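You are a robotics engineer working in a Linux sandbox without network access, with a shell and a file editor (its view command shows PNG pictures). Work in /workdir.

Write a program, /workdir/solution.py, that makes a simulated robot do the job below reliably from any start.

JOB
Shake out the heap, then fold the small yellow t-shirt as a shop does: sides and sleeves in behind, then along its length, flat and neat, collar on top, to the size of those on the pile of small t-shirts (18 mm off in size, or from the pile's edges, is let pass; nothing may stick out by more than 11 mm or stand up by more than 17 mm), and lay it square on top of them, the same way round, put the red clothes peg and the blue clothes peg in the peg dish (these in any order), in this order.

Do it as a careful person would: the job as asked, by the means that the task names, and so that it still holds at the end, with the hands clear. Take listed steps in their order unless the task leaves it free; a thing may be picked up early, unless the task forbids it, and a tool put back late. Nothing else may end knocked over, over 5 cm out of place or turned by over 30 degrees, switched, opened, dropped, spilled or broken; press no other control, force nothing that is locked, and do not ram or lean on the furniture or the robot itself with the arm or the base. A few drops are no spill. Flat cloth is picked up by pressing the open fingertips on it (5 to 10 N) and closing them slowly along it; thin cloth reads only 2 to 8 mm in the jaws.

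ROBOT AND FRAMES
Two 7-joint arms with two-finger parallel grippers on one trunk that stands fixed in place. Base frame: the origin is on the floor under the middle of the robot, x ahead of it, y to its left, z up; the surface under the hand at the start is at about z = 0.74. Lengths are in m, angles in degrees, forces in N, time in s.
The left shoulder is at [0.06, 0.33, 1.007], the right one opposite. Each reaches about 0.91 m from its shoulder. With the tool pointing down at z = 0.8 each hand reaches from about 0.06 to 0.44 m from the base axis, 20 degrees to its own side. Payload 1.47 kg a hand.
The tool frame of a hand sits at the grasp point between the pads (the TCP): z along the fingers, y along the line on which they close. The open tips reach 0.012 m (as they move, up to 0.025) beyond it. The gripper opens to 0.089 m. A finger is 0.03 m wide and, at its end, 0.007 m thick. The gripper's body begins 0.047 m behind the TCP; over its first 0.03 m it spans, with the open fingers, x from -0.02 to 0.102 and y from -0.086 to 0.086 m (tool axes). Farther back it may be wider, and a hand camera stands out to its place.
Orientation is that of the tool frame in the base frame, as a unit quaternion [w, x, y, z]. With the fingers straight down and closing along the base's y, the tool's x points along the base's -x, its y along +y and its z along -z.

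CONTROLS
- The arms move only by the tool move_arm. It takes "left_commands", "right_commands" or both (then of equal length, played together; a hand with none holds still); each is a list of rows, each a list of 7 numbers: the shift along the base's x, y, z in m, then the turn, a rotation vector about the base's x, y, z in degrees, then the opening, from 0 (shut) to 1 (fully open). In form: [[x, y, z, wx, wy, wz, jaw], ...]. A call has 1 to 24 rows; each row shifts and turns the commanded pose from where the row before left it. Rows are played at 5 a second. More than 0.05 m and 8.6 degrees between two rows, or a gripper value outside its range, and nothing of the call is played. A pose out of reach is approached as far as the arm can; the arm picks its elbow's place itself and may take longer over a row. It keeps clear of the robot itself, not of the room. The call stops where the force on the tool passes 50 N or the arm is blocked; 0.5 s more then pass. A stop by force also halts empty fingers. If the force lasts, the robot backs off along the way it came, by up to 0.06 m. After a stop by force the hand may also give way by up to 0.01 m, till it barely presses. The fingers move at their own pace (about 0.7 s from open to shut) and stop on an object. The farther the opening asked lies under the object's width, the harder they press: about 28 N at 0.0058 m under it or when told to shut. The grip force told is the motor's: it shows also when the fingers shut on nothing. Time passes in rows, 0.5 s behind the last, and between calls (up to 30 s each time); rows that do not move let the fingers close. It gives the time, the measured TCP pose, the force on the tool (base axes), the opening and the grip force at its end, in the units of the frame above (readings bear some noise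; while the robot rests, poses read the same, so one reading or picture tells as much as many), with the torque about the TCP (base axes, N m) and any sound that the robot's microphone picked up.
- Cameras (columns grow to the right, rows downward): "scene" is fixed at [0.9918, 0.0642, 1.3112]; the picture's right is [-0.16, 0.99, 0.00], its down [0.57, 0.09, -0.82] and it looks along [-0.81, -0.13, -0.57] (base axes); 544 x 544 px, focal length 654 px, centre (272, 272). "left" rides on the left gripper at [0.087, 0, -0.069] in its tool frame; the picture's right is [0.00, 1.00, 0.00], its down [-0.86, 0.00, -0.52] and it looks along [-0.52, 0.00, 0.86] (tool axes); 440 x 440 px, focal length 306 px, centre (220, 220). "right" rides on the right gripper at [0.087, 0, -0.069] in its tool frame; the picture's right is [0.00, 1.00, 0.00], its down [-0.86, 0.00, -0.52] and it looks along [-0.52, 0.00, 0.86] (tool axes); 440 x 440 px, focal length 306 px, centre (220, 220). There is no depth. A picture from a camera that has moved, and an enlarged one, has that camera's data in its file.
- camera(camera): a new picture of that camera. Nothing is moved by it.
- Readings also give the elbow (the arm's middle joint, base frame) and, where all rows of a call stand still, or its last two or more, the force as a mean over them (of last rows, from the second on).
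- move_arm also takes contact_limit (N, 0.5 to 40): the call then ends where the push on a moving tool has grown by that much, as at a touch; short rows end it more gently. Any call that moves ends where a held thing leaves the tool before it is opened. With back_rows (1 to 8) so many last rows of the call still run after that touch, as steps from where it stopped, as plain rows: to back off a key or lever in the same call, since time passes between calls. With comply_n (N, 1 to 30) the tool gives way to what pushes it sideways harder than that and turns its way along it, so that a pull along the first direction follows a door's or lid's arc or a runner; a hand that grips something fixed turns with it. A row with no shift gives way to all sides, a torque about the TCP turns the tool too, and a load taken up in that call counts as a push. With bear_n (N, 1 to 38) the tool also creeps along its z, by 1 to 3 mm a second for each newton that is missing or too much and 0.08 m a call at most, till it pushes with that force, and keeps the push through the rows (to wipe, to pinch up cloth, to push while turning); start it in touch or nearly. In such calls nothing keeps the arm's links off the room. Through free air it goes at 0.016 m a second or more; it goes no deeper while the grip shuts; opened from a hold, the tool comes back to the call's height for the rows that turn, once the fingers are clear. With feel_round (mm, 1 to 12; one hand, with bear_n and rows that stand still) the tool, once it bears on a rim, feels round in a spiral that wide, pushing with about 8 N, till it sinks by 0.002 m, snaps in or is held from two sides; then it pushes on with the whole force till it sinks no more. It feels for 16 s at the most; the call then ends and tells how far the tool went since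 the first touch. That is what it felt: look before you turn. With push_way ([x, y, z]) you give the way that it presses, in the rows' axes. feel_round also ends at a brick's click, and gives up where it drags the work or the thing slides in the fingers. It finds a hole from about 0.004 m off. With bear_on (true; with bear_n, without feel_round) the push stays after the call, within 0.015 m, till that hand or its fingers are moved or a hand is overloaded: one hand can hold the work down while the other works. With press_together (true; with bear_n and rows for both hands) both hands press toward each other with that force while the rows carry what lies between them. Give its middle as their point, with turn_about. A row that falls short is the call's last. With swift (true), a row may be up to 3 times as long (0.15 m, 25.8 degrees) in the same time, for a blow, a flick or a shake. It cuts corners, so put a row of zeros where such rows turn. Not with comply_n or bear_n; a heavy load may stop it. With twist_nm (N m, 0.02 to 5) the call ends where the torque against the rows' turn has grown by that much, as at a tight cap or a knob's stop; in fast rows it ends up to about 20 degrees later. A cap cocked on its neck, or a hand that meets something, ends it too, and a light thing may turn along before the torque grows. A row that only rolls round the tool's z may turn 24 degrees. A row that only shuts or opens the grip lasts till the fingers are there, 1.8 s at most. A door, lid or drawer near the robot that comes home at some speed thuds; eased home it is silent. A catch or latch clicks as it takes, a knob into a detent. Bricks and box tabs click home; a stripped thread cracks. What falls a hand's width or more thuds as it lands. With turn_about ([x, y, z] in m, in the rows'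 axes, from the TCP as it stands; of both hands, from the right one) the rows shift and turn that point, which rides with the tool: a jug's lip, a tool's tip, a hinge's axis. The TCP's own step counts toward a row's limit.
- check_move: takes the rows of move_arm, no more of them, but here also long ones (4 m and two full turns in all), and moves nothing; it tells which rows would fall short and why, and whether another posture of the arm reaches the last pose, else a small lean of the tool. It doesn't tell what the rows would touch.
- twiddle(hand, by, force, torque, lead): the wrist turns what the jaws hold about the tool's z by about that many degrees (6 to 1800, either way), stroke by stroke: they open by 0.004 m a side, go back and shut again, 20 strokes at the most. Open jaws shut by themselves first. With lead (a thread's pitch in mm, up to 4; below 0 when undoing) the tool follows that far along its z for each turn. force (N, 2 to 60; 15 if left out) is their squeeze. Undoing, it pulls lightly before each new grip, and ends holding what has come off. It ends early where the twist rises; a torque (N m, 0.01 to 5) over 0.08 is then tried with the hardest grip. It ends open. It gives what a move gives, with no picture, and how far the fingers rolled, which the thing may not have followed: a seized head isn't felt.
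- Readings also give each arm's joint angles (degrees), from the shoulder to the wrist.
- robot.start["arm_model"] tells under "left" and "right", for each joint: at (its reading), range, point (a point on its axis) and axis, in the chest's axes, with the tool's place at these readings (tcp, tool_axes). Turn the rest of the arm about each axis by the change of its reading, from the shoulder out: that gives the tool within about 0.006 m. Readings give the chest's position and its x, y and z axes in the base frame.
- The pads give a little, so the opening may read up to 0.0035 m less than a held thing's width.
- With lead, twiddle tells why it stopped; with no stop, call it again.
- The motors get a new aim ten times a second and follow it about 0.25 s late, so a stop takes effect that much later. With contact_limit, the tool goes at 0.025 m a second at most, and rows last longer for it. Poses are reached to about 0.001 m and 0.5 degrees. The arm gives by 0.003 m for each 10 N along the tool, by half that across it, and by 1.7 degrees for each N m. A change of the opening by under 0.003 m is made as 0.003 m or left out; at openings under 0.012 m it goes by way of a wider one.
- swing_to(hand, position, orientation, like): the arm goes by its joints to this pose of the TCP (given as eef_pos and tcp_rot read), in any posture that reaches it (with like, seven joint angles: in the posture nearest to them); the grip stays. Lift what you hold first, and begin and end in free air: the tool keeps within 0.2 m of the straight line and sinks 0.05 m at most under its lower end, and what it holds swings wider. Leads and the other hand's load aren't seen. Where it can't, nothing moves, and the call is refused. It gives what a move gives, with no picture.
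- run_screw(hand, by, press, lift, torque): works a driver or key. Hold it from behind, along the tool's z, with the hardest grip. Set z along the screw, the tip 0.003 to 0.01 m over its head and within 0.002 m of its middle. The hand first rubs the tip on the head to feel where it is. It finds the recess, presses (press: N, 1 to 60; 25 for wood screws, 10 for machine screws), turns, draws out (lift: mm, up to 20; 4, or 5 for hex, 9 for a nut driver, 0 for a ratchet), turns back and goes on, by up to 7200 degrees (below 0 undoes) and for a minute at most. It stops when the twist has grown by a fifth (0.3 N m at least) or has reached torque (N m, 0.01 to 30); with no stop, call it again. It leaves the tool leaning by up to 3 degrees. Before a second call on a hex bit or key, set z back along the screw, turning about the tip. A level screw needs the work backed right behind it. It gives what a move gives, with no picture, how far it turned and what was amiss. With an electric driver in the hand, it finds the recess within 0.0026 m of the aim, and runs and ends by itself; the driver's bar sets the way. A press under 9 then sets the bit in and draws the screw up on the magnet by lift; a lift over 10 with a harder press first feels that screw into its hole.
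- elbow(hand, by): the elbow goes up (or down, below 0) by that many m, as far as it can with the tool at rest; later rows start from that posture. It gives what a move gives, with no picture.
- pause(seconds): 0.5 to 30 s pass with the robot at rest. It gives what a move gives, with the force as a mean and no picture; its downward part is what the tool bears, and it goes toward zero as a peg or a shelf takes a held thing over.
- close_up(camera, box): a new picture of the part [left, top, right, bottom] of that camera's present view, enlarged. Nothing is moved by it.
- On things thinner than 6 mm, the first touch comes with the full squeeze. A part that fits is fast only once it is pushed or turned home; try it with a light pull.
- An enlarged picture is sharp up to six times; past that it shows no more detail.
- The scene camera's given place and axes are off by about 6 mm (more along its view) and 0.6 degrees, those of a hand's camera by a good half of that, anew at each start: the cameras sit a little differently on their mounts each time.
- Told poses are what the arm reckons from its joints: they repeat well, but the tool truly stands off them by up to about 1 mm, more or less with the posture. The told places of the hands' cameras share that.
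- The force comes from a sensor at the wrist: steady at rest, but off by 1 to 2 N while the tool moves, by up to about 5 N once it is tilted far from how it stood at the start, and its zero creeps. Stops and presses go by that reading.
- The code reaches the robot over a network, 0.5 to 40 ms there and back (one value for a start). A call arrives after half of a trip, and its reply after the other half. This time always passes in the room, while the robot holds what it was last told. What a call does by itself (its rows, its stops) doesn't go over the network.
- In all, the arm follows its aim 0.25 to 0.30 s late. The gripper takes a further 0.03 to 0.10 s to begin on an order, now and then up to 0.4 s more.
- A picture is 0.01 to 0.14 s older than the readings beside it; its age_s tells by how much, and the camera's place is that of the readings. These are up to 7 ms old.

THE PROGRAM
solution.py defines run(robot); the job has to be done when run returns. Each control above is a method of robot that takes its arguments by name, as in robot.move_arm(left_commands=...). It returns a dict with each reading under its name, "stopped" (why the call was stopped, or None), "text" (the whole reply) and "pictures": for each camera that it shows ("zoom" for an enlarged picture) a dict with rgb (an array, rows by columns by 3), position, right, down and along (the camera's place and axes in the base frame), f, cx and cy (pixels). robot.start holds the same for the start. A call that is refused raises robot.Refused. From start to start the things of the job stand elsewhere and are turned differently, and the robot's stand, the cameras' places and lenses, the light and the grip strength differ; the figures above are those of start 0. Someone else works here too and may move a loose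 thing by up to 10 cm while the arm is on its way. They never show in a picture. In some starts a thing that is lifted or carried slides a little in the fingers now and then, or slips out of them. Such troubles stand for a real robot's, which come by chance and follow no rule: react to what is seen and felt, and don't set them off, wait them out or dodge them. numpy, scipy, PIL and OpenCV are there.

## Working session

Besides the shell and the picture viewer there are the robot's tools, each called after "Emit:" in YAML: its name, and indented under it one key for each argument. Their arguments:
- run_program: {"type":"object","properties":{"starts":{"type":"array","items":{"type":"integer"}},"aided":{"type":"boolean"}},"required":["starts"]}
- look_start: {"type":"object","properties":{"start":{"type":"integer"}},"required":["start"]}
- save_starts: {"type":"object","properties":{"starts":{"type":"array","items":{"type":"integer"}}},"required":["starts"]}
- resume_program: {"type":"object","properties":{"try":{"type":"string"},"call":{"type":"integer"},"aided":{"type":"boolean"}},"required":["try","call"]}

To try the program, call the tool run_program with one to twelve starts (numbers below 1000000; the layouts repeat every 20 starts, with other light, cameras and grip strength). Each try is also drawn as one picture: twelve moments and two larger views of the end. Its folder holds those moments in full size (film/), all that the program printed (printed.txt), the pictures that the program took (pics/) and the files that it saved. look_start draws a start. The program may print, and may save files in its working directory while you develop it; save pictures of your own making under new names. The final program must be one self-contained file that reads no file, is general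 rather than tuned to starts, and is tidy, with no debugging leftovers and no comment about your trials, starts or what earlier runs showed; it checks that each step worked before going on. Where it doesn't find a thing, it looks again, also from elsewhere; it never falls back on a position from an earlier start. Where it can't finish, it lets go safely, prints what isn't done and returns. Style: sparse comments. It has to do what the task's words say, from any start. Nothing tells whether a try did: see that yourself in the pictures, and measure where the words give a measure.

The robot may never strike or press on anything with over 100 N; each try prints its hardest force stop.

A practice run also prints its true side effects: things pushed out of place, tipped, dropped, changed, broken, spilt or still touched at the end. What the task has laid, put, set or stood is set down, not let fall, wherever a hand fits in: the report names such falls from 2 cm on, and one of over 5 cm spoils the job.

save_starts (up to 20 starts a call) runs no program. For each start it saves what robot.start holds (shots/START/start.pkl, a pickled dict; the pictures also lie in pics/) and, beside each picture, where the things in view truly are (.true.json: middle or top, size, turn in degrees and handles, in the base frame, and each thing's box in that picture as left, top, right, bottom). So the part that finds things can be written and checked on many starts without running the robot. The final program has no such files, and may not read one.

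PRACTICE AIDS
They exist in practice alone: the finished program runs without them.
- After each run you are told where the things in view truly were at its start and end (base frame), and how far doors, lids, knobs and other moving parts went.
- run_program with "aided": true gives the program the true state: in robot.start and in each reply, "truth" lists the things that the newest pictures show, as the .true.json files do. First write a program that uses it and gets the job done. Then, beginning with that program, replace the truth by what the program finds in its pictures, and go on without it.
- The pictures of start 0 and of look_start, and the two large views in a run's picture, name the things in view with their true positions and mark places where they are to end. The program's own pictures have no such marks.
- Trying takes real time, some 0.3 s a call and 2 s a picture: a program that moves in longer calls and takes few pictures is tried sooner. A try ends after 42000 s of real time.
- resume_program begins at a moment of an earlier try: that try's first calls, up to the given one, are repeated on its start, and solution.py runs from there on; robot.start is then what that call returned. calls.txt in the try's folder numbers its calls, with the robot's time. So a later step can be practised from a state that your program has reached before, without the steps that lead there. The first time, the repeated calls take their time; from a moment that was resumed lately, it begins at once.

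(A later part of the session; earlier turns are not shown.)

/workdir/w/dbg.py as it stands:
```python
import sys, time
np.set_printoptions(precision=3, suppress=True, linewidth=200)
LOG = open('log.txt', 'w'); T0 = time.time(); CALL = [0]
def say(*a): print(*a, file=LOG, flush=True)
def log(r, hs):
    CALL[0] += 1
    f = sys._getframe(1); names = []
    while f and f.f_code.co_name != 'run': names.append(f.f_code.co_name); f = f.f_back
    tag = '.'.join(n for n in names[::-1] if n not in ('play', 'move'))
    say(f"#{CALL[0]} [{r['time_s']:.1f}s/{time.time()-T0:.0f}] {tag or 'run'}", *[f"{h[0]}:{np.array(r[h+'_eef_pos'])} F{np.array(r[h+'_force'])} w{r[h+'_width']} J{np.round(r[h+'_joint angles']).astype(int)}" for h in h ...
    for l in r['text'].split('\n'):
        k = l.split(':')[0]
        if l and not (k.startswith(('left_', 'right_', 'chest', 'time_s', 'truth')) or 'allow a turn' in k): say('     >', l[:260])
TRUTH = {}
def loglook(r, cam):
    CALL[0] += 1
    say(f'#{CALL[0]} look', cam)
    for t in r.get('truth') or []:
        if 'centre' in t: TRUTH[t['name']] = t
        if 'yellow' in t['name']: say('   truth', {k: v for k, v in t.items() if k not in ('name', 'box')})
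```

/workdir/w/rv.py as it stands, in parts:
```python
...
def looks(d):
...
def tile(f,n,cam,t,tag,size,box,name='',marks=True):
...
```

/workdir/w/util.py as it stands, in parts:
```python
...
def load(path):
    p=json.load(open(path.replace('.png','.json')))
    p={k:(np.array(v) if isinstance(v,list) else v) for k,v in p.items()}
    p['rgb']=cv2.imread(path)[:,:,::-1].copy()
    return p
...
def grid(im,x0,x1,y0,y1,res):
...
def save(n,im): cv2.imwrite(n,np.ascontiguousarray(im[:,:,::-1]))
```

View /workdir/w/a.png

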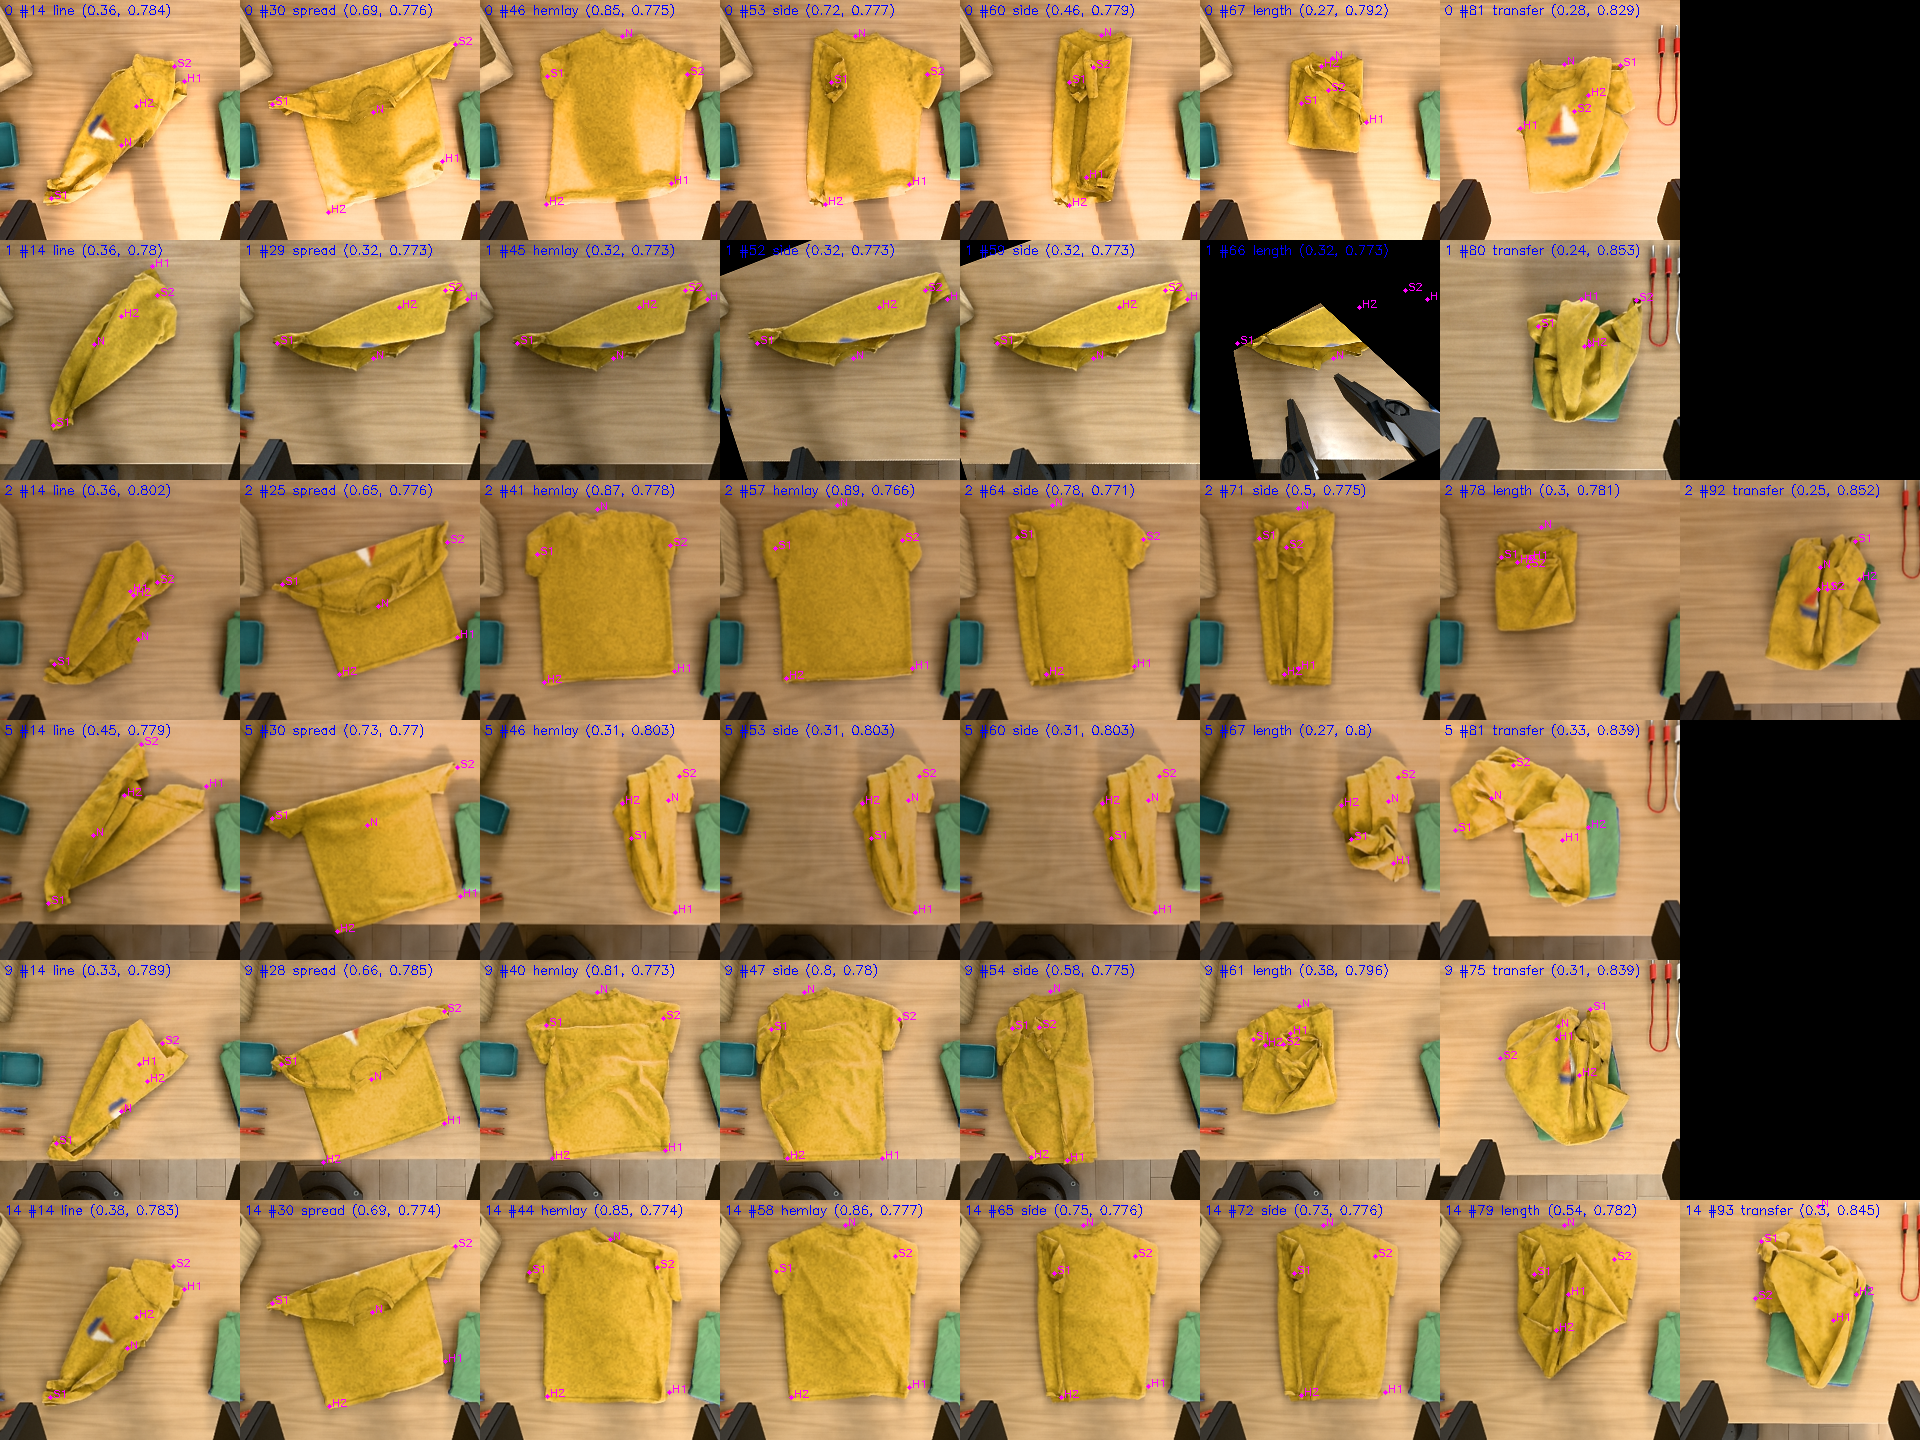

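```bash
cd /workdir; for s in 7 16; do echo == $s; ls -la --time-style=full-iso runs/008_start$s runs/008_start$s/pics 2>/dev/null | head -30; tail -8 runs/008_start$s/log.txt | cut -c1-330; tail -3 runs/008_start$s/calls.txt; done; ls -la --time-style=full-iso runs/008_start*/log.txt; for s in 0 1 2 4 5 9 10 12 14 19; do grep '^#.*\[' runs/008_start$s/log.txt | tail -1 | cut -c1-40; done
```

```text
== 7
runs/008_start7:
total 56
drwxr-xr-x  4 agent agent  4096 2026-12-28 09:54:08.710616320 +0000 .
drwxr-xr-x 42 agent agent  4096 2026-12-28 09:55:04.894618690 +0000 ..
drwxr-xr-x  2 agent agent  4096 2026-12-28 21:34:08.444387799 +0000 .link
-rw-r--r--  1 agent agent 14446 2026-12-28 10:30:40.020688400 +0000 log.txt
drwxr-xr-x  2 agent agent  4096 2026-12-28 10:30:13.514750461 +0000 pics
-rw-r--r--  1 agent agent     0 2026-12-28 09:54:08.436010048 +0000 printed.txt
-rw-r--r--  1 agent agent 22610 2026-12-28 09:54:07.884197833 +0000 solution.py

runs/008_start7/pics:
total 3472
drwxr-xr-x 2 agent agent   4096 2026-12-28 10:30:13.514750461 +0000 .
drwxr-xr-x 4 agent agent   4096 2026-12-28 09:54:08.710616320 +0000 ..
-rw-r--r-- 1 agent agent    196 1970-01-01 00:00:00.000000000 +0000 000_left.json
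-rw-r--r-- 1 agent agent 240146 1970-01-01 00:00:00.000000000 +0000 000_left.png
-rw-r--r-- 1 agent agent    198 1970-01-01 00:00:00.000000000 +0000 000_right.json
-rw-r--r-- 1 agent agent 260801 1970-01-01 00:00:00.000000000 +0000 000_right.png
-rw-r--r-- 1 agent agent    198 1970-01-01 00:00:00.000000000 +0000 000_scene.json
-rw-r--r-- 1 agent agent 463301 1970-01-01 00:00:00.000000000 +0000 000_scene.png
-rw-r--r-- 1 agent agent    200 1970-01-01 00:00:00.000000000 +0000 004_right.json
-rw-r--r-- 1 agent agent 258174 1970-01-01 00:00:00.000000000 +0000 004_right.png
-rw-r--r-- 1 agent agent    200 1970-01-01 00:00:00.000000000 +0000 018_right.json
-rw-r--r-- 1 agent agent 269392 1970-01-01 00:00:00.000000000 +0000 018_right.png
-rw-r--r-- 1 agent agent    198 1970-01-01 00:00:00.000000000 +0000 026_scene.json
-rw-r--r-- 1 agent agent 457196 1970-01-01 00:00:00.000000000 +0000 026_scene.png
-rw-r--r-- 1 agent agent    199 1970-01-01 00:00:00.000000000 +0000 032_right.json
-rw-r--r-- 1 agent agent 272414 1970-01-01 00:00:00.000000000 +0000 032_right.png
-rw-r--r-- 1 agent agent    198 1970-01-01 00:00:00.000000000 +0000 046_scene.json
-rw-r--r-- 1 agent agent 459883 1970-01-01 00:00:00.000000000 +0000 046_scene.png
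     > left hand out of reach, approached as far as the arm can: row 7 (row 7: the arm is stretched; short by 0.088 m and 1.0 degrees)
     > stops so far: 3, the hardest at 63 N
     > stopped in row 7 (right hand): the force on the tool passed its limit at 53 N (the readings are from after the stop) (hand on the other arm); the commanded pose is now the measured one
#57 [102.3s/2179] length.pinch l:[ 0.757 -0.207  0.86 ] F[  6.   19.4 -10.3] w0.0403 J[-132  -94   86   22  114   42  -18] r:[ 0.747 -0.254  0.878] F[ -5.8 -19.8  10.3] w0.04 J[ 152  -56 -120   76  -60   66   80] 
     > left hand out of reach, approached as far as the arm can: row 1 (row 1: the arm is stretched; short by 0.022 m and 1.0 degrees)
     > stops so far: 3, the hardest at 63 N
#58 [104.9s/2191] length.pinch l:[ 0.749 -0.216  0.88 ] F[ 0.5 17.2 -5.9] w0.0192 J[-140  -93   67   10  133   44  -13] r:[ 0.749 -0.249  0.897] F[ -1.2 -17.8   6.2] w0.0295 J[ 149  -55 -118   78  -59   63   79] 
     > stops so far: 3, the hardest at 63 N
== 16
runs/008_start16:
total 64
drwxr-xr-x  4 agent agent  4096 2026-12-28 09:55:03.690618639 +0000 .
drwxr-xr-x 42 agent agent  4096 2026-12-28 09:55:04.894618690 +0000 ..
drwxr-xr-x  2 agent agent  4096 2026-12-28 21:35:03.420390118 +0000 .link
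-rw-r--r--  1 agent agent 16760 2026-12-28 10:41:48.070736923 +0000 log.txt
drwxr-xr-x  2 agent agent  4096 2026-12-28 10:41:21.545752884 +0000 pics
-rw-r--r--  1 agent agent     0 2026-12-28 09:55:03.414618627 +0000 printed.txt
-rw-r--r--  1 agent agent 22610 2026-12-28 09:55:02.895401260 +0000 solution.py

runs/008_start16/pics:
total 3208
drwxr-xr-x 2 agent agent   4096 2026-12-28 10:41:21.545752884 +0000 .
drwxr-xr-x 4 agent agent   4096 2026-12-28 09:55:03.690618639 +0000 ..
-rw-r--r-- 1 agent agent    196 1970-01-01 00:00:00.000000000 +0000 000_left.json
-rw-r--r-- 1 agent agent 318441 1970-01-01 00:00:00.000000000 +0000 000_left.png
-rw-r--r-- 1 agent agent    197 1970-01-01 00:00:00.000000000 +0000 000_right.json
-rw-r--r-- 1 agent agent 234529 1970-01-01 00:00:00.000000000 +0000 000_right.png
-rw-r--r-- 1 agent agent    197 1970-01-01 00:00:00.000000000 +0000 000_scene.json
-rw-r--r-- 1 agent agent 408581 1970-01-01 00:00:00.000000000 +0000 000_scene.png
-rw-r--r-- 1 agent agent    199 1970-01-01 00:00:00.000000000 +0000 004_right.json
-rw-r--r-- 1 agent agent 238449 1970-01-01 00:00:00.000000000 +0000 004_right.png
-rw-r--r-- 1 agent agent    199 1970-01-01 00:00:00.000000000 +0000 018_right.json
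-rw-r--r-- 1 agent agent 244108 1970-01-01 00:00:00.000000000 +0000 018_right.png
-rw-r--r-- 1 agent agent    197 1970-01-01 00:00:00.000000000 +0000 032_scene.json
-rw-r--r-- 1 agent agent 395825 1970-01-01 00:00:00.000000000 +0000 032_scene.png
-rw-r--r-- 1 agent agent    199 1970-01-01 00:00:00.000000000 +0000 038_right.json
-rw-r--r-- 1 agent agent 241740 1970-01-01 00:00:00.000000000 +0000 038_right.png
-rw-r--r-- 1 agent agent    197 1970-01-01 00:00:00.000000000 +0000 052_scene.json
-rw-r--r-- 1 agent agent 389601 1970-01-01 00:00:00.000000000 +0000 052_scene.png
     > left hand out of reach, approached as far as the arm can: row 6 (row 6: the arm is stretched; short by 0.075 m and 2.0 degrees)
     > the left forearm leant on something, up to 26 N
     > stops so far: 6, the hardest at 60 N
#62 [110.4s/2793] length.pinch l:[ 0.622 -0.35   0.869] F[ 0.1 -1.4 -0.7] w0.0403 J[-123  -85  147   21   42   29  -10] r:[ 0.783 -0.448  0.822] F[ 0.2  0.1 -0.3] w0.0403 J[-12  59   5  54  -5  60   1] 
     > left hand out of reach, approached as far as the arm can: row 1 (row 1: the arm is stretched; short by 0.033 m and 1.0 degrees)
     > stops so far: 6, the hardest at 60 N
#63 [113.2s/2804] length.pinch l:[ 0.622 -0.35   0.884] F[ 0.1 -1.8 -0.4] w0.0 J[-127  -86  160   16   24   31   -4] r:[ 0.783 -0.447  0.835] F[-0.1 -0.1  0.1] w0.0 J[-12  58   5  52  -4  62   1] 
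     > stops so far: 6, the hardest at 60 N
-rw-r--r-- 1 agent agent 17464 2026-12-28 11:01:34.874786981 +0000 runs/008_start0/log.txt
-rw-r--r-- 1 agent agent 22258 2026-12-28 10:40:13.630732940 +0000 runs/008_start1/log.txt
-rw-r--r-- 1 agent agent 20975 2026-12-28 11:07:13.926801281 +0000 runs/008_start10/log.txt
-rw-r--r-- 1 agent agent 21702 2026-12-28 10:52:03.582762884 +0000 runs/008_start12/log.txt
-rw-r--r-- 1 agent agent 20565 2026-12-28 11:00:32.706784358 +0000 runs/008_start14/log.txt
-rw-r--r-- 1 agent agent 16760 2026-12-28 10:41:48.070736923 +0000 runs/008_start16/log.txt
-rw-r--r-- 1 agent agent 18447 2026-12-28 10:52:17.802763484 +0000 runs/008_start19/log.txt
-rw-r--r-- 1 agent agent 20932 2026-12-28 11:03:09.002790951 +0000 runs/008_start2/log.txt
-rw-r--r-- 1 agent agent 19592 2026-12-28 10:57:32.946776776 +0000 runs/008_start4/log.txt
-rw-r--r-- 1 agent agent 19328 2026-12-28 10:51:23.046761175 +0000 runs/008_start5/log.txt
-rw-r--r-- 1 agent agent 14446 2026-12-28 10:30:40.020688400 +0000 runs/008_start7/log.txt
-rw-r--r-- 1 agent agent 17974 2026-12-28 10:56:11.302773333 +0000 runs/008_start9/log.txt
#80 [145.2s/3987] transfer.home r:[ 0.45
#79 [140.4s/2714] transfer.home r:[ 0.46
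#91 [164.5s/4138] transfer.home r:[ 0.33
#79 [147.4s/3747] transfer.home r:[ 0.52
#80 [148.9s/3380] transfer.home r:[ 0.52
#74 [139.2s/3724] transfer.home r:[ 0.52
#94 [165.3s/4328] transfer.home r:[ 0.43
#89 [158.5s/3470] transfer.home r:[ 0.59
#92 [163.6s/3982] transfer.home r:[ 0.39
#75 [136.0s/3488] transfer.home r:[ 0.37tail: cannot open 'runs/008_start7/calls.txt' for reading: No such file or directory
tail: cannot open 'runs/008_start16/calls.txt' for reading: No such file or directory
```

```bash
cd /workdir; cat >> w/dbg.py <<'E'
import signal
def _dog(*a): raise SystemExit('watchdog')
try:
    signal.signal(signal.SIGVTALRM, _dog); signal.setitimer(signal.ITIMER_VIRTUAL, 400, 5)
except Exception as e: say('no watchdog', e)
try:
    import resource; resource.setrlimit(resource.RLIMIT_CPU, (900, 900))
except Exception as e: say('no rlimit', e)
E
python3 w/rv.py 008 4,7,10,12,16,19 240 "lambda i,l: i>0 and l[2]=='right' and i<13"
```

```text
(no output)
```

View /workdir/w/a.png

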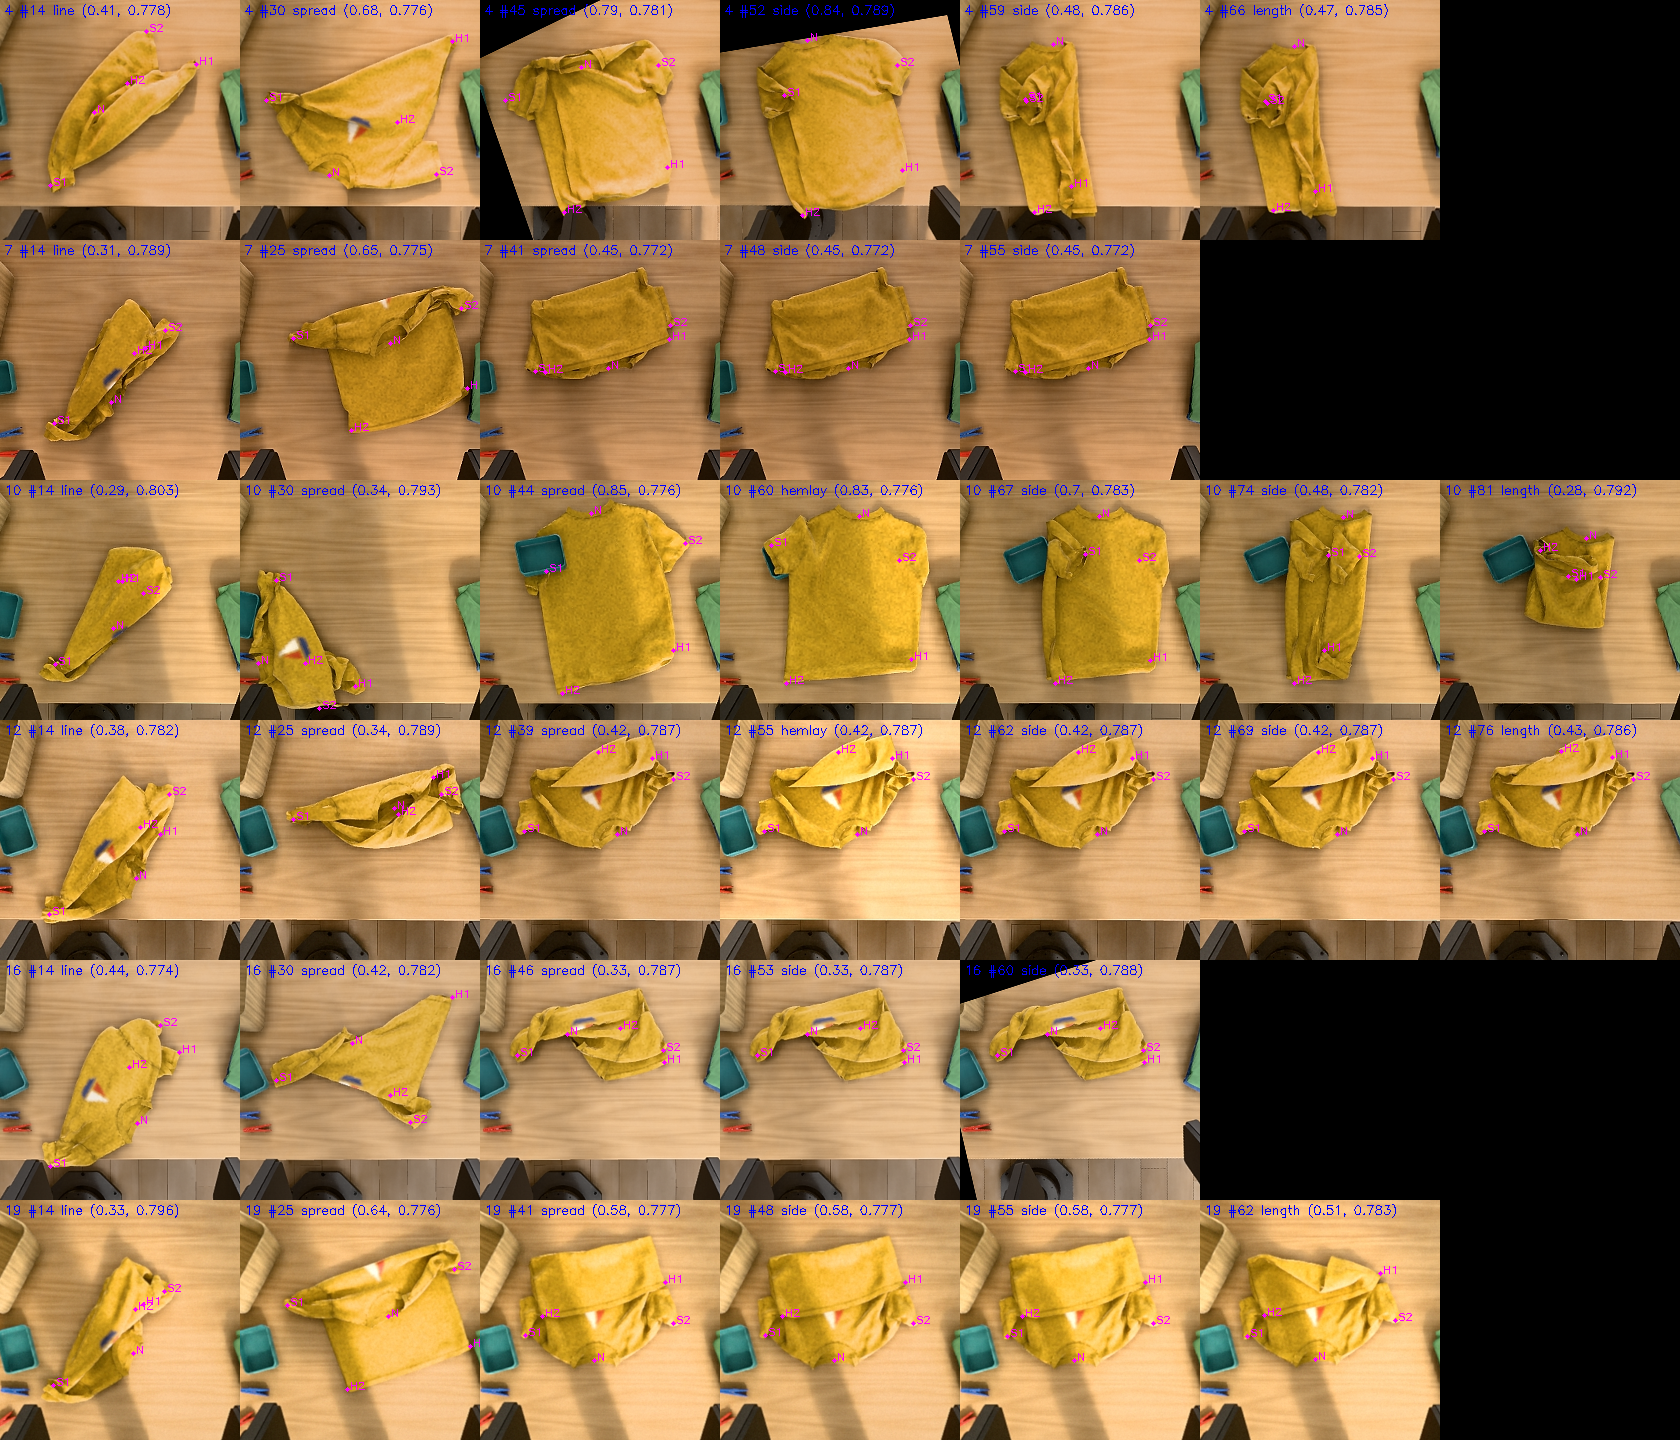

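```bash
cd /workdir; python3 - <<'E'
import sys; sys.path.insert(0,'w')
from rv import *
rows=[]
for s in (2,0):
    ls=looks(f'runs/008_start{s}'); r=[l for l in ls if l[2]=='right']
    c=load(r[0][0])['position']; cx=c[0]+0.14; cy=c[1]+0.03; W=0.52
    box=(cx-W/2,cx+W/2,cy-W/2,cy+W/2)
    t=[]
    for l in r[-5:-1]:
        im=tile(*l,450,box,s,False); t.append(grid(im,*box,W/450))
    rows.append(np.hstack(t))
    if s==2: rows.append(np.hstack([tile(*l,450,box,s) for l in ls[-6:-2]]))
save('w/a.png',np.vstack(rows))
E
sed -n '/#57 look/,$p' runs/008_start2/log.txt | grep -v '^   truth' | cut -c1-250
```

```text
#57 look right
#58 [100.4s/2761] side.pinch l:[ 0.355 -0.129  0.838] F[ 0.5 -0.7 -0.7] w0.0403 J[-44 -50 111 131  17  12  58] r:[ 0.753 -0.077  0.837] F[-0.1  0.4  0.1] w0.0393 J[21 57 -1 55  0 59  4] 
#59 [101.8s/2783] side.pinch l:[ 0.357 -0.13   0.768] F[ 0.5 -0.6 -0.8] w0.0403 J[-52 -57 122 129  21   4  62] r:[ 0.753 -0.077  0.768] F[0.6 0.6 1.8] w0.0397 J[21 62 -1 58  0 50  4] 
#60 [105.1s/2905] side.pinch l:[ 0.356 -0.131  0.782] F[ 0.5 -0.6 -0.9] w0.0027 J[-51 -55 120 129  20   6  61] r:[ 0.753 -0.077  0.784] F[-0.2  0.1 -0.3] w0.0036 J[20 61 -1 57  0 52  4] 
side 1 [ 0.382 -0.296] [0.998 0.07 ] [ 0.373 -0.133] [ 0.757 -0.077] 0.08
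#61 [107.4s/2993] side l:[ 0.359 -0.179  0.773] F[ 0.3 -0.6 -0.8] w0.0027 J[-57 -62 121 109  13  30  59] r:[ 0.757 -0.138  0.779] F[0.3 0.5 0.4] w0.0036 J[16 56  0 66  0 48 -1] 
#62 [109.7s/3050] side.release l:[ 0.362 -0.21   0.809] F[ 0.3 -0.4 -0.9] w0.0269 J[-59 -61 119 101  12  37  58] r:[ 0.759 -0.169  0.849] F[0.4 0.1 0.3] w0.0269 J[13 50  0 66  1 54 -4] 
     > left hand out of reach, approached as far as the arm can: row 5 (row 5: the arm would meet the other arm; short by 0.035 m and 0.0 degrees)
#63 [111.8s/3057] side.home l:[0.434 0.113 1.128] F[ 1.1 -1.1 -0.4] w0.0884 J[ 22 -39   6 144  15  31 -15] r:[ 0.435 -0.305  1.247] F[-1.1  0.1  2.5] w0.0888 J[  9 -39  -2 117  -5  69   7] stopped in row 6 (left hand): the arm was blocked (forearm on
     > the left forearm leant on something, up to 40 N
     > stops so far: 1
     > stopped in row 6 (left hand): the arm was blocked (forearm on something outside); the commanded pose is now the measured one
#64 look right
#65 [114.7s/3068] side.pinch l:[ 0.399 -0.398  0.839] F[ 0.4 -0.5 -0.9] w0.0399 J[-86 -70 135  60   8  31  54] r:[ 0.729 -0.442  0.833] F[0.2 0.4 0.4] w0.0399 J[ -2  51 -13  64  11  66 -19] 
     > stops so far: 1
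#66 [115.9s/3089] side.pinch l:[ 0.398 -0.398  0.77 ] F[ 0.5 -1.   2.3] w0.0399 J[-88 -77 136  58   8  27  58] r:[ 0.727 -0.443  0.768] F[ 0.  -0.2  2.5] w0.0399 J[ -2  56 -12  67  12  58 -19] 
     > stops so far: 1
#67 [119.2s/3201] side.pinch l:[ 0.398 -0.397  0.781] F[ 0.8 -0.5 -0.6] w0.0036 J[-87 -75 136  59   8  27  57] r:[ 0.727 -0.443  0.781] F[0.  0.6 0.1] w0.004 J[ -2  54 -12  67  11  60 -19] 
     > stops so far: 1
side -1 [ 0.376 -0.217] [0.998 0.07 ] [ 0.413 -0.405] [ 0.727 -0.443] 0.0
#68 [122.3s/3299] side l:[ 0.386 -0.219  0.771] F[ 1.1 -0.6  0.2] w0.0036 J[-74 -56 137 120  14 -25  56] r:[ 0.71  -0.184  0.781] F[0.1 0.3 0. ] w0.004 J[ 20  52 -11  72  10  57   4] 
     > stops so far: 1
#69 [124.7s/3357] side.release l:[ 0.384 -0.188  0.842] F[ 0.9 -0.6 -0.9] w0.0265 J[-68 -43 129 130   8 -22  54] r:[ 0.707 -0.153  0.851] F[0.4 0.  0. ] w0.0273 J[ 22  48 -11  67   9  66   7] 
     > stops so far: 1
#70 [127.5s/3365] side.home l:[0.438 0.13  1.147] F[ 0.8 -0.5 -0.7] w0.0888 J[ 14 -41  10 142  25  37 -26] r:[ 0.423 -0.311  1.26 ] F[ 0.1 -0.2  0.4] w0.0888 J[ 25 -41 -11 115 -16  74  15] 
     > stops so far: 1
#71 look right
length -0.023860992764169087 0.4400200846105265 -0.006057202807095825
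#72 [130.6s/3375] length.pinch l:[ 0.359 -0.156  0.837] F[ 0.4 -0.1 -0.2] w0.0403 J[-70 -51 113  99  51  66 121] r:[ 0.368 -0.291  0.837] F[ 0.1 -0.1 -0.1] w0.0397 J[  5 -18   2 159   1  39  92] 
     > stops so far: 1
#73 [131.7s/3397] length.pinch l:[ 0.361 -0.156  0.769] F[0.  0.6 5.1] w0.0403 J[-73 -57 119 100  57  60 119] r:[ 0.37  -0.291  0.767] F[-0.1 -0.7  3.9] w0.0397 J[  4  -3   3 161   0  22  93] 
     > stops so far: 1
#74 [134.3s/3484] length.pinch l:[ 0.359 -0.156  0.78 ] F[ 0.1  0.2 -0.4] w0.0023 J[-72 -56 118 100  56  62 119] r:[ 0.369 -0.291  0.781] F[0.2 0.3 0.1] w0.0036 J[  4  -6   3 161   0  25  93] 
     > stops so far: 1
#75 [138.9s/3597] length.carry l:[ 0.671 -0.129  0.787] F[ 0.1 -0.2 -0.4] w0.0023 J[-117  -74  125   57   64   56  107] r:[ 0.686 -0.27   0.788] F[-0.4  0.4  0.3] w0.0036 J[ 4 43  2 86 -2 52 93] 
     > stops so far: 1
#76 [140.6s/3637] length.release l:[ 0.702 -0.127  0.859] F[0.3 0.2 0.1] w0.0265 J[-128  -74  122   36   60   67  114] r:[ 0.718 -0.267  0.86 ] F[-0.1  0.5  0.7] w0.0265 J[ 4 44  2 71 -1 65 92] 
     > stops so far: 1
#77 [143.6s/3646] length.home l:[0.436 0.13  1.146] F[ 0.7 -0.7 -1. ] w0.0888 J[ -5 -45  23 140  42  43 -38] r:[ 0.422 -0.31   1.259] F[0.2 0.1 0.3] w0.0888 J[ 14 -40  -4 115  -8  72  10] 
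     > stops so far: 1
#78 look right
pile {'name': 'small folded green t-shirt', 'centre': [0.421, -0.639, 0.771], 'size': [0.215, 0.244, 0.021], 'yaw': -100.0, 'tilt': 0, 'foot_top_z': [0.761, 0.781]} [ 0.503 -0.214]
#79 [145.6s/3652] transfer.pinch r:[ 0.516 -0.213  0.834] F[-0.3  0.5  0.3] w0.0504 J[ 38  12 -25 126   8  43 -86] 
     > stops so far: 1
#80 [146.8s/3670] transfer.pinch r:[ 0.52  -0.213  0.768] F[0.5 0.4 5.7] w0.0508 J[ 38  22 -23 128  15  32 -91] 
     > stops so far: 1
#81 [149.3s/3755] transfer.pinch r:[ 0.517 -0.213  0.795] F[ 0.4  0.2 -0.1] w0.0063 J[ 39  18 -24 128  12  37 -88] 
     > stops so far: 1
#82 [151.6s/3846] transfer.carry r:[ 0.697 -0.201  1.093] F[-0.5  0.1 -0.5] w0.0063 J[ 28  29 -26  63  14  79 -89] 
     > stops so far: 1
#83 look scene
#84 look left
#85 [155.0s/3963] transfer.carry r:[ 0.617 -0.429  1.095] F[ 0.1  0.1 -0.3] w0.0063 J[ 22  26 -47  70  18  93 -11] 
     > stops so far: 1
#86 [157.8s/4027] transfer.carry r:[ 0.529 -0.657  1.075] F[ 0.1  0.5 -0.3] w0.0061 J[  8  33 -65  72  30  92  48] 
     > stops so far: 1
#87 look scene
#88 look left
#89 [160.4s/4094] transfer.carry r:[ 0.309 -0.62   0.82 ] F[1.6 0.2 2.8] w0.0063 J[ 46  15 -94 145  25  38  32] 
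     > stops so far: 1
#90 [162.7s/4135] transfer.release r:[ 0.276 -0.615  0.89 ] F[0.1 0.5 0.2] w0.0265 J[  66   30 -121  145   31   56   22] 
     > stops so far: 1
#91 [164.5s/4138] transfer.home r:[ 0.339 -0.627  1.141] F[-0.1 -0.3 -0.4] w0.0884 J[  87   31 -158  122   43   79  -79] 
     > stops so far: 1
#92 look right
#93 look scene
```

View /workdir/w/a.png

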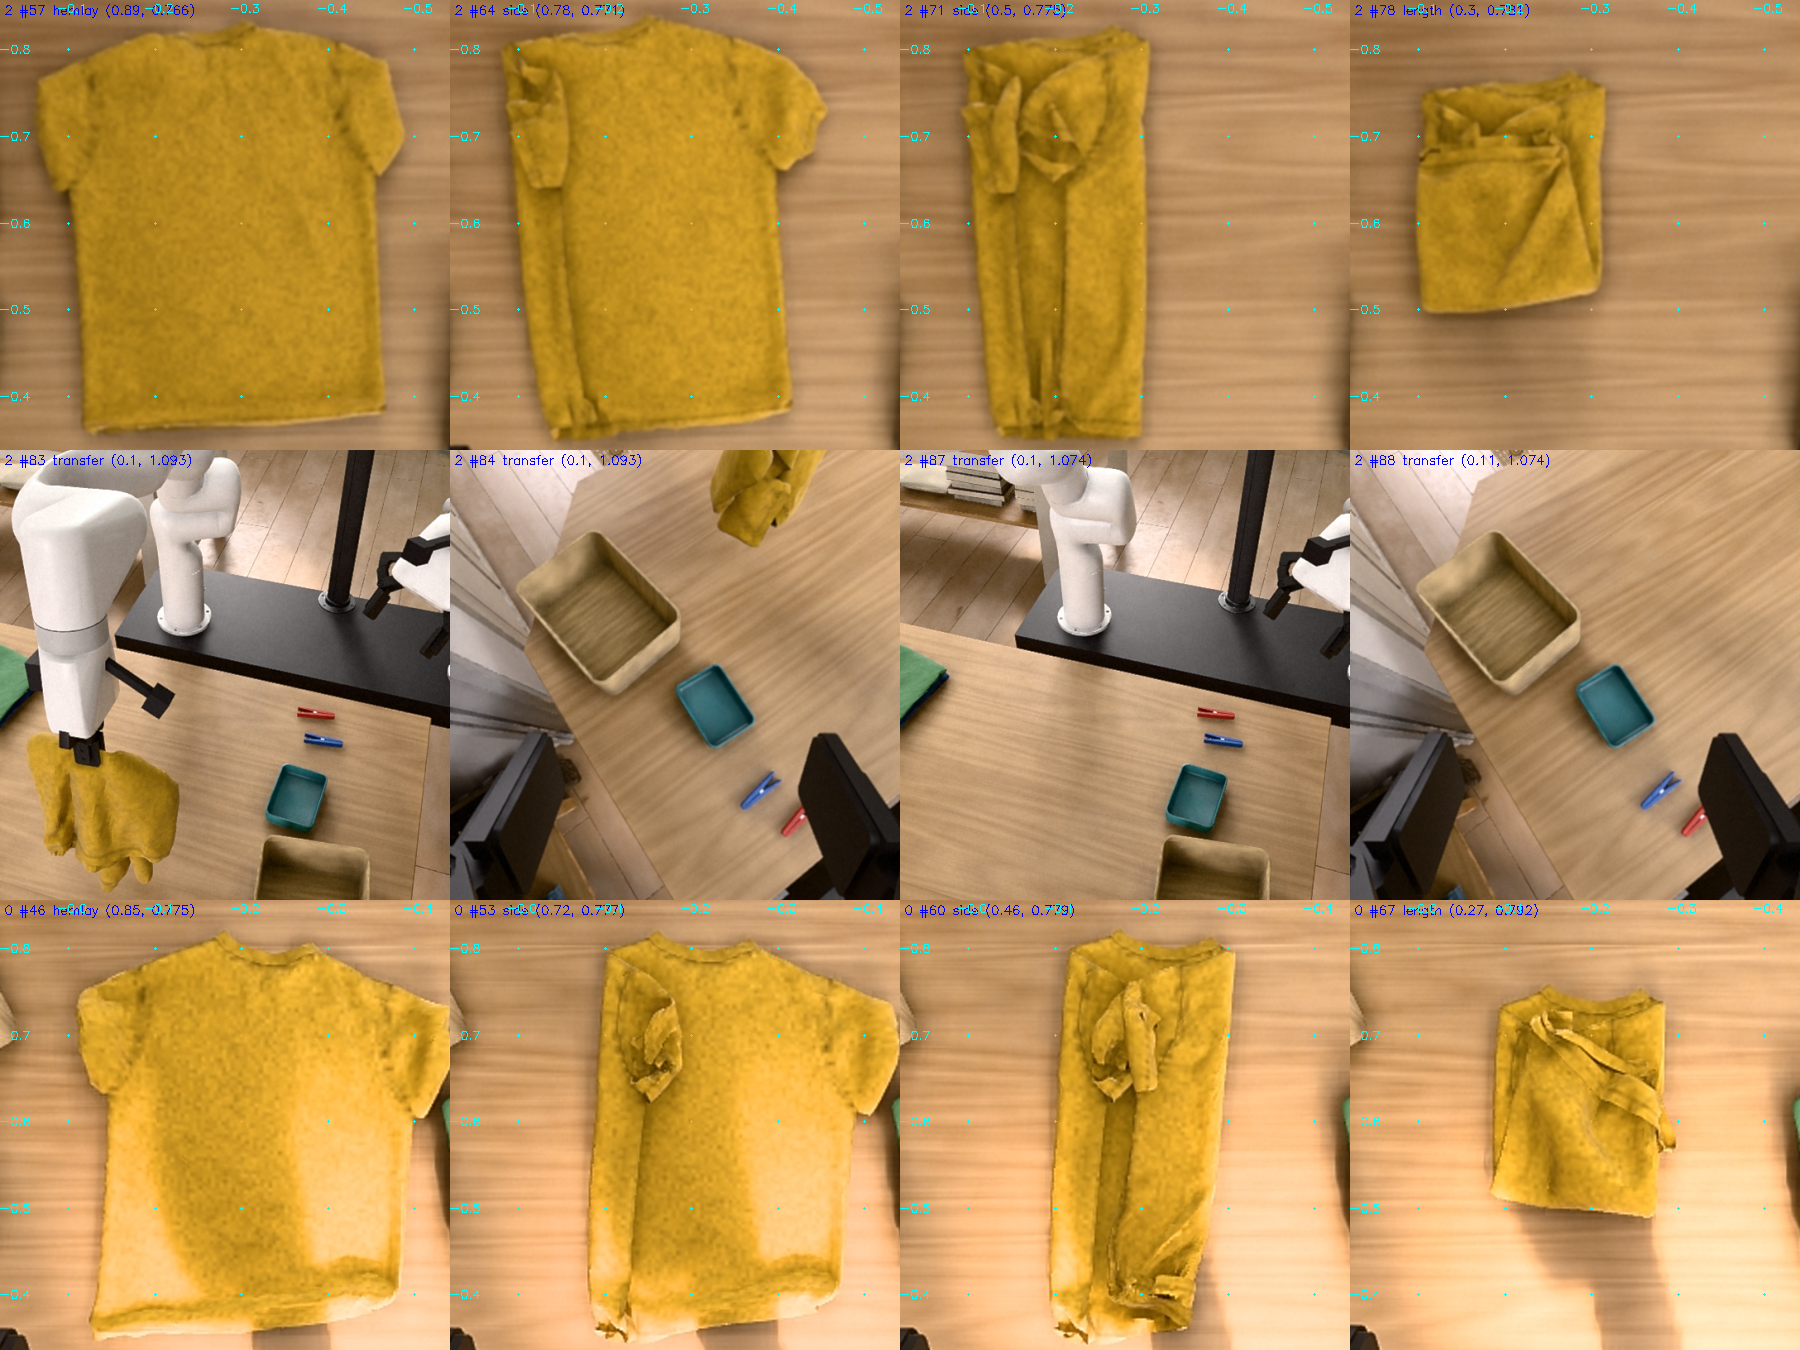

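```bash
cd /workdir; for s in 0 2 4 5 9 10 14; do echo == $s $(sed -n 3p runs/008_start$s/log.txt); grep -v 'stops so far\|truth' runs/008_start$s/log.txt | python3 -c "
import sys,re
L=sys.stdin.read().split('\n'); k=0; out=[]
for l in L:
    m=re.match(r'#(\d+) \[(.*?)s/.*?\] ([\w.]+)',l)
    if m:
        n=m[1]; tag=m[3]
        if tag.endswith('pinch'):
            k+=1
            F=re.findall(r'F\[(.*?)\]',l); w=re.findall(r' w([\d.]+)',l)
            if k%3==2: fz=[f.split()[2] for f in F]
            if k%3==0: out.append(f'#{n} {tag[:-6]} Fz{fz} w{w}')
    elif l.startswith('     >'): out.append(f'   #{n} {tag}'+l[6:150])
    elif l.startswith(('span','travel')): out.append(l[:22])
print('\n'.join(out))
"; done 2>&1 | cut -c1-170 | head -150
```

```text
== 0 S 90 0 0 0 2
#6 line Fz['2.9'] w['0.0073']
#17 spread Fz['6.1', '6.4'] w['0.0045', '0.0036']
travel 0.32
span 0.490000000000000
#33 hemlay.spread Fz['0.6', '5.3'] w['0.0039', '0.0048']
travel 0.43
span 0.330000000000000
#49 side Fz['0.3', '4.2'] w['0.0036', '0.0039']
#56 side Fz['3.1', '4.4'] w['0.0039', '0.0039']
#63 length Fz['3.7', '7.4'] w['0.0048', '0.0008']
#70 transfer Fz['9.5'] w['0.0076']
== 2 S 90 1 1 25 2
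#6 line Fz['1.5'] w['0.0063']
#17 spread Fz['7.1', '6.6'] w['0.0036', '0.0048']
travel 0.32
span 0.405906722891906
#28 hemlay.spread Fz['1.3', '3.4'] w['0.0032', '0.0036']
travel 0.43
span 0.330000000000000
#44 hemlay.spread Fz['4.4', '2.6'] w['0.0032', '0.004']
travel 0.43
span 0.330000000000000
#60 side Fz['-0.8', '1.8'] w['0.0027', '0.0036']
   #62 side.release left hand out of reach, approached as far as the arm can: row 5 (row 5: the arm would meet the other arm; short by 0.035 m and 0.0 degrees)
   #63 side.home the left forearm leant on something, up to 40 N
   #63 side.home stopped in row 6 (left hand): the arm was blocked (forearm on something outside); the commanded pose is now the measured one
#67 side Fz['2.3', '2.5'] w['0.0036', '0.004']
#74 length Fz['5.1', '3.9'] w['0.0023', '0.0036']
#81 transfer Fz['5.7'] w['0.0063']
== 4 H 90 0 1 0 1
#6 line Fz['1.2'] w['0.0061']
#17 spread Fz['4.', '2.4'] w['0.0065', '0.004']
travel 0.32
span 0.490000000000000
#33 spread Fz['2.4', '2.7'] w['0.0036', '0.0032']
travel 0.41
span 0.271461061158829
   #44 spread.home the left forearm leant on something, up to 118 N
   #44 spread.home hardest press of base, trunk or arm so far: 49 N
   #44 spread.home stopped in row 6 (left hand): the arm was blocked (forearm on something outside); the commanded pose is now the measured one
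   #46 side.pinch the left forearm leant on something, up to 18 N
   #46 side.pinch hardest press of base, trunk or arm so far: 49 N
   #47 side.pinch hardest press of base, trunk or arm so far: 49 N
#48 side Fz['0.1', '1.8'] w['0.0025', '0.0032']
   #48 side.pinch hardest press of base, trunk or arm so far: 49 N
   #49 side hardest press of base, trunk or arm so far: 49 N
   #50 side.release hardest press of base, trunk or arm so far: 49 N
   #51 side.home the left forearm leant on something, up to 87 N
   #51 side.home hardest press of base, trunk or arm so far: 49 N
   #51 side.home stopped in row 5 (left hand): the arm was blocked (forearm on something outside); the commanded pose is now the measured one
   #53 side.pinch hardest press of base, trunk or arm so far: 49 N
   #54 side.pinch hardest press of base, trunk or arm so far: 49 N
#55 side Fz['4.2', '2.4'] w['0.0065', '0.0029']
   #55 side.pinch hardest press of base, trunk or arm so far: 49 N
   #56 side hardest press of base, trunk or arm so far: 49 N
   #57 side.release hardest press of base, trunk or arm so far: 49 N
   #58 side.home hardest press of base, trunk or arm so far: 49 N
   #60 length.pinch hardest press of base, trunk or arm so far: 49 N
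   #61 length.pinch hardest press of base, trunk or arm so far: 49 N
#62 length Fz['5.8'] w['0.0']
   #62 length.pinch hardest press of base, trunk or arm so far: 49 N
   #63 length.carry hardest press of base, trunk or arm so far: 49 N
   #64 length.release hardest press of base, trunk or arm so far: 49 N
   #65 length.home hardest press of base, trunk or arm so far: 49 N
   #67 transfer.pinch hardest press of base, trunk or arm so far: 49 N
   #68 transfer.pinch hardest press of base, trunk or arm so far: 49 N
#69 transfer Fz['8.7'] w['0.0043']
   #69 transfer.pinch hardest press of base, trunk or arm so far: 49 N
   #70 transfer.carry hardest press of base, trunk or arm so far: 49 N
   #73 transfer.carry hardest press of base, trunk or arm so far: 49 N
   #74 transfer.carry hardest press of base, trunk or arm so far: 49 N
   #77 transfer.carry hardest press of base, trunk or arm so far: 49 N
   #78 transfer.release hardest press of base, trunk or arm so far: 49 N
   #79 transfer.home hardest press of base, trunk or arm so far: 49 N
== 5 S 90 0 1 25 1
#6 line Fz['1.6'] w['0.0057']
#17 spread Fz['2.8', '-0.3'] w['0.0065', '0.0034']
travel 0.32
span 0.490000000000000
#33 hemlay.spread Fz['2.5', '0.4'] w['0.0', '0.0049']
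travel 0.3699999999999
span 0.330000000000000
   #47 side.pinch left hand out of reach, approached as far as the arm can: row 7 (row 7: the arm is stretched; short by 0.08 m and 1.0 degrees)
   #48 side.pinch left hand out of reach, approached as far as the arm can: row 1 (row 1: the arm is stretched; short by 0.032 m and 1.0 degrees)
   #48 side.pinch stopped in row 2 (left hand): the arm was blocked (hand on the other arm); the commanded pose is now the measured one
#49 side Fz['-3.7', '1.1'] w['0.0', '0.0']
   #50 side stopped in row 5 (right hand): the force on the tool passed its limit at 50 N (the readings are from after the stop) (hand on the other arm); t
   #55 side.pinch left hand out of reach, approached as far as the arm can: row 1 (row 1: the arm is stretched; short by 0.023 m and 0.0 degrees)
#56 side Fz['-2.4', '-0.1'] w['0.0', '0.0']
   #57 side left hand out of reach, approached as far as the arm can: row 4 (row 4: joint 5 at its end (1 is at the shoulder); short by 0.012 m and 8.0 deg
#63 length Fz['0.8'] w['0.0015']
#70 transfer Fz['2.1'] w['0.0027']
== 9 S 0 0 0 0 2
#6 line Fz['4.7'] w['0.0055']
#17 spread Fz['7.1', '0.9'] w['0.0064', '0.0029']
travel 0.32
span 0.457772752355962
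#31 hemlay.spread Fz['1.5', '1.6'] w['0.0035', '0.0044']
travel 0.3899999999999
span 0.265926036030467
#43 side Fz['3.', '2.4'] w['0.0048', '0.0044']
   #48 side.pinch right hand out of reach, approached as far as the arm can: row 6 (row 6: the arm would meet the other arm; short by 0.028 m and 1.0 degrees)
#50 side Fz['4.', '4.'] w['0.0035', '0.0044']
   #53 side.home the left forearm leant on something, up to 79 N
   #53 side.home hardest press of base, trunk or arm so far: 54 N
   #53 side.home stopped in row 5 (left hand): the arm was blocked (forearm on something outside); the commanded pose is now the measured one
   #55 length.pinch the left forearm leant on something, up to 31 N
   #55 length.pinch hardest press of base, trunk or arm so far: 54 N
   #56 length.pinch hardest press of base, trunk or arm so far: 54 N
#57 length Fz['6.1', '3.1'] w['0.0024', '0.0033']
   #57 length.pinch hardest press of base, trunk or arm so far: 54 N
   #58 length.carry hardest press of base, trunk or arm so far: 54 N
   #59 length.release hardest press of base, trunk or arm so far: 54 N
   #60 length.home hardest press of base, trunk or arm so far: 54 N
   #62 transfer.pinch hardest press of base, trunk or arm so far: 54 N
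   #63 transfer.pinch hardest press of base, trunk or arm so far: 54 N
#64 transfer Fz['4.3'] w['0.0048']
   #64 transfer.pinch hardest press of base, trunk or arm so far: 54 N
   #65 transfer.carry hardest press of base, trunk or arm so far: 54 N
   #68 transfer.carry hardest press of base, trunk or arm so far: 54 N
   #69 transfer.carry hardest press of base, trunk or arm so far: 54 N
   #72 transfer.carry hardest press of base, trunk or arm so far: 54 N
   #73 transfer.release hardest press of base, trunk or arm so far: 54 N
   #74 transfer.home hardest press of base, trunk or arm so far: 54 N
== 10 H 90 1 0 25 2
#6 line Fz['2.1'] w['0.0055']
#17 spread Fz['8.6', '11.8'] w['0.0062', '0.0035']
travel 0.32
   #18 spread.both.carry stopped in row 7 (right hand): the held thing left the tool; the commanded pose is now the measured one
span 0.490000000000000
   #31 spread.pinch right hand out of reach, approached as far as the arm can: row 6 (row 6: the arm would meet the other arm; short by 0.026 m and 2.0 degrees)
#33 spread Fz['6.3', '2.'] w['0.0055', '0.0043']
travel 0.41
span 0.255140684624192
#47 hemlay.spread Fz['1.6', '3.3'] w['0.0043', '0.0047']
travel 0.43
span 0.330000000000000
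#63 side Fz['1.4', '1.9'] w['0.0023', '0.0031']
#70 side Fz['2.7', '2.4'] w['0.0035', '0.0039']
#77 length Fz['5.4', '8.3'] w['0.0047', '0.0051']
#84 transfer Fz['7.3'] w['0.007']
== 14 S 0 1 0 25 1
#6 line Fz['2.'] w['0.0072']
#17 spread Fz['4.2', '2.1'] w['0.006', '0.004']
travel 0.32
span 0.490000000000000
#33 hemlay.spread Fz['2.9', '1.2'] w['0.0043', '0.004']
travel 0.43
span 0.296932666663776
```

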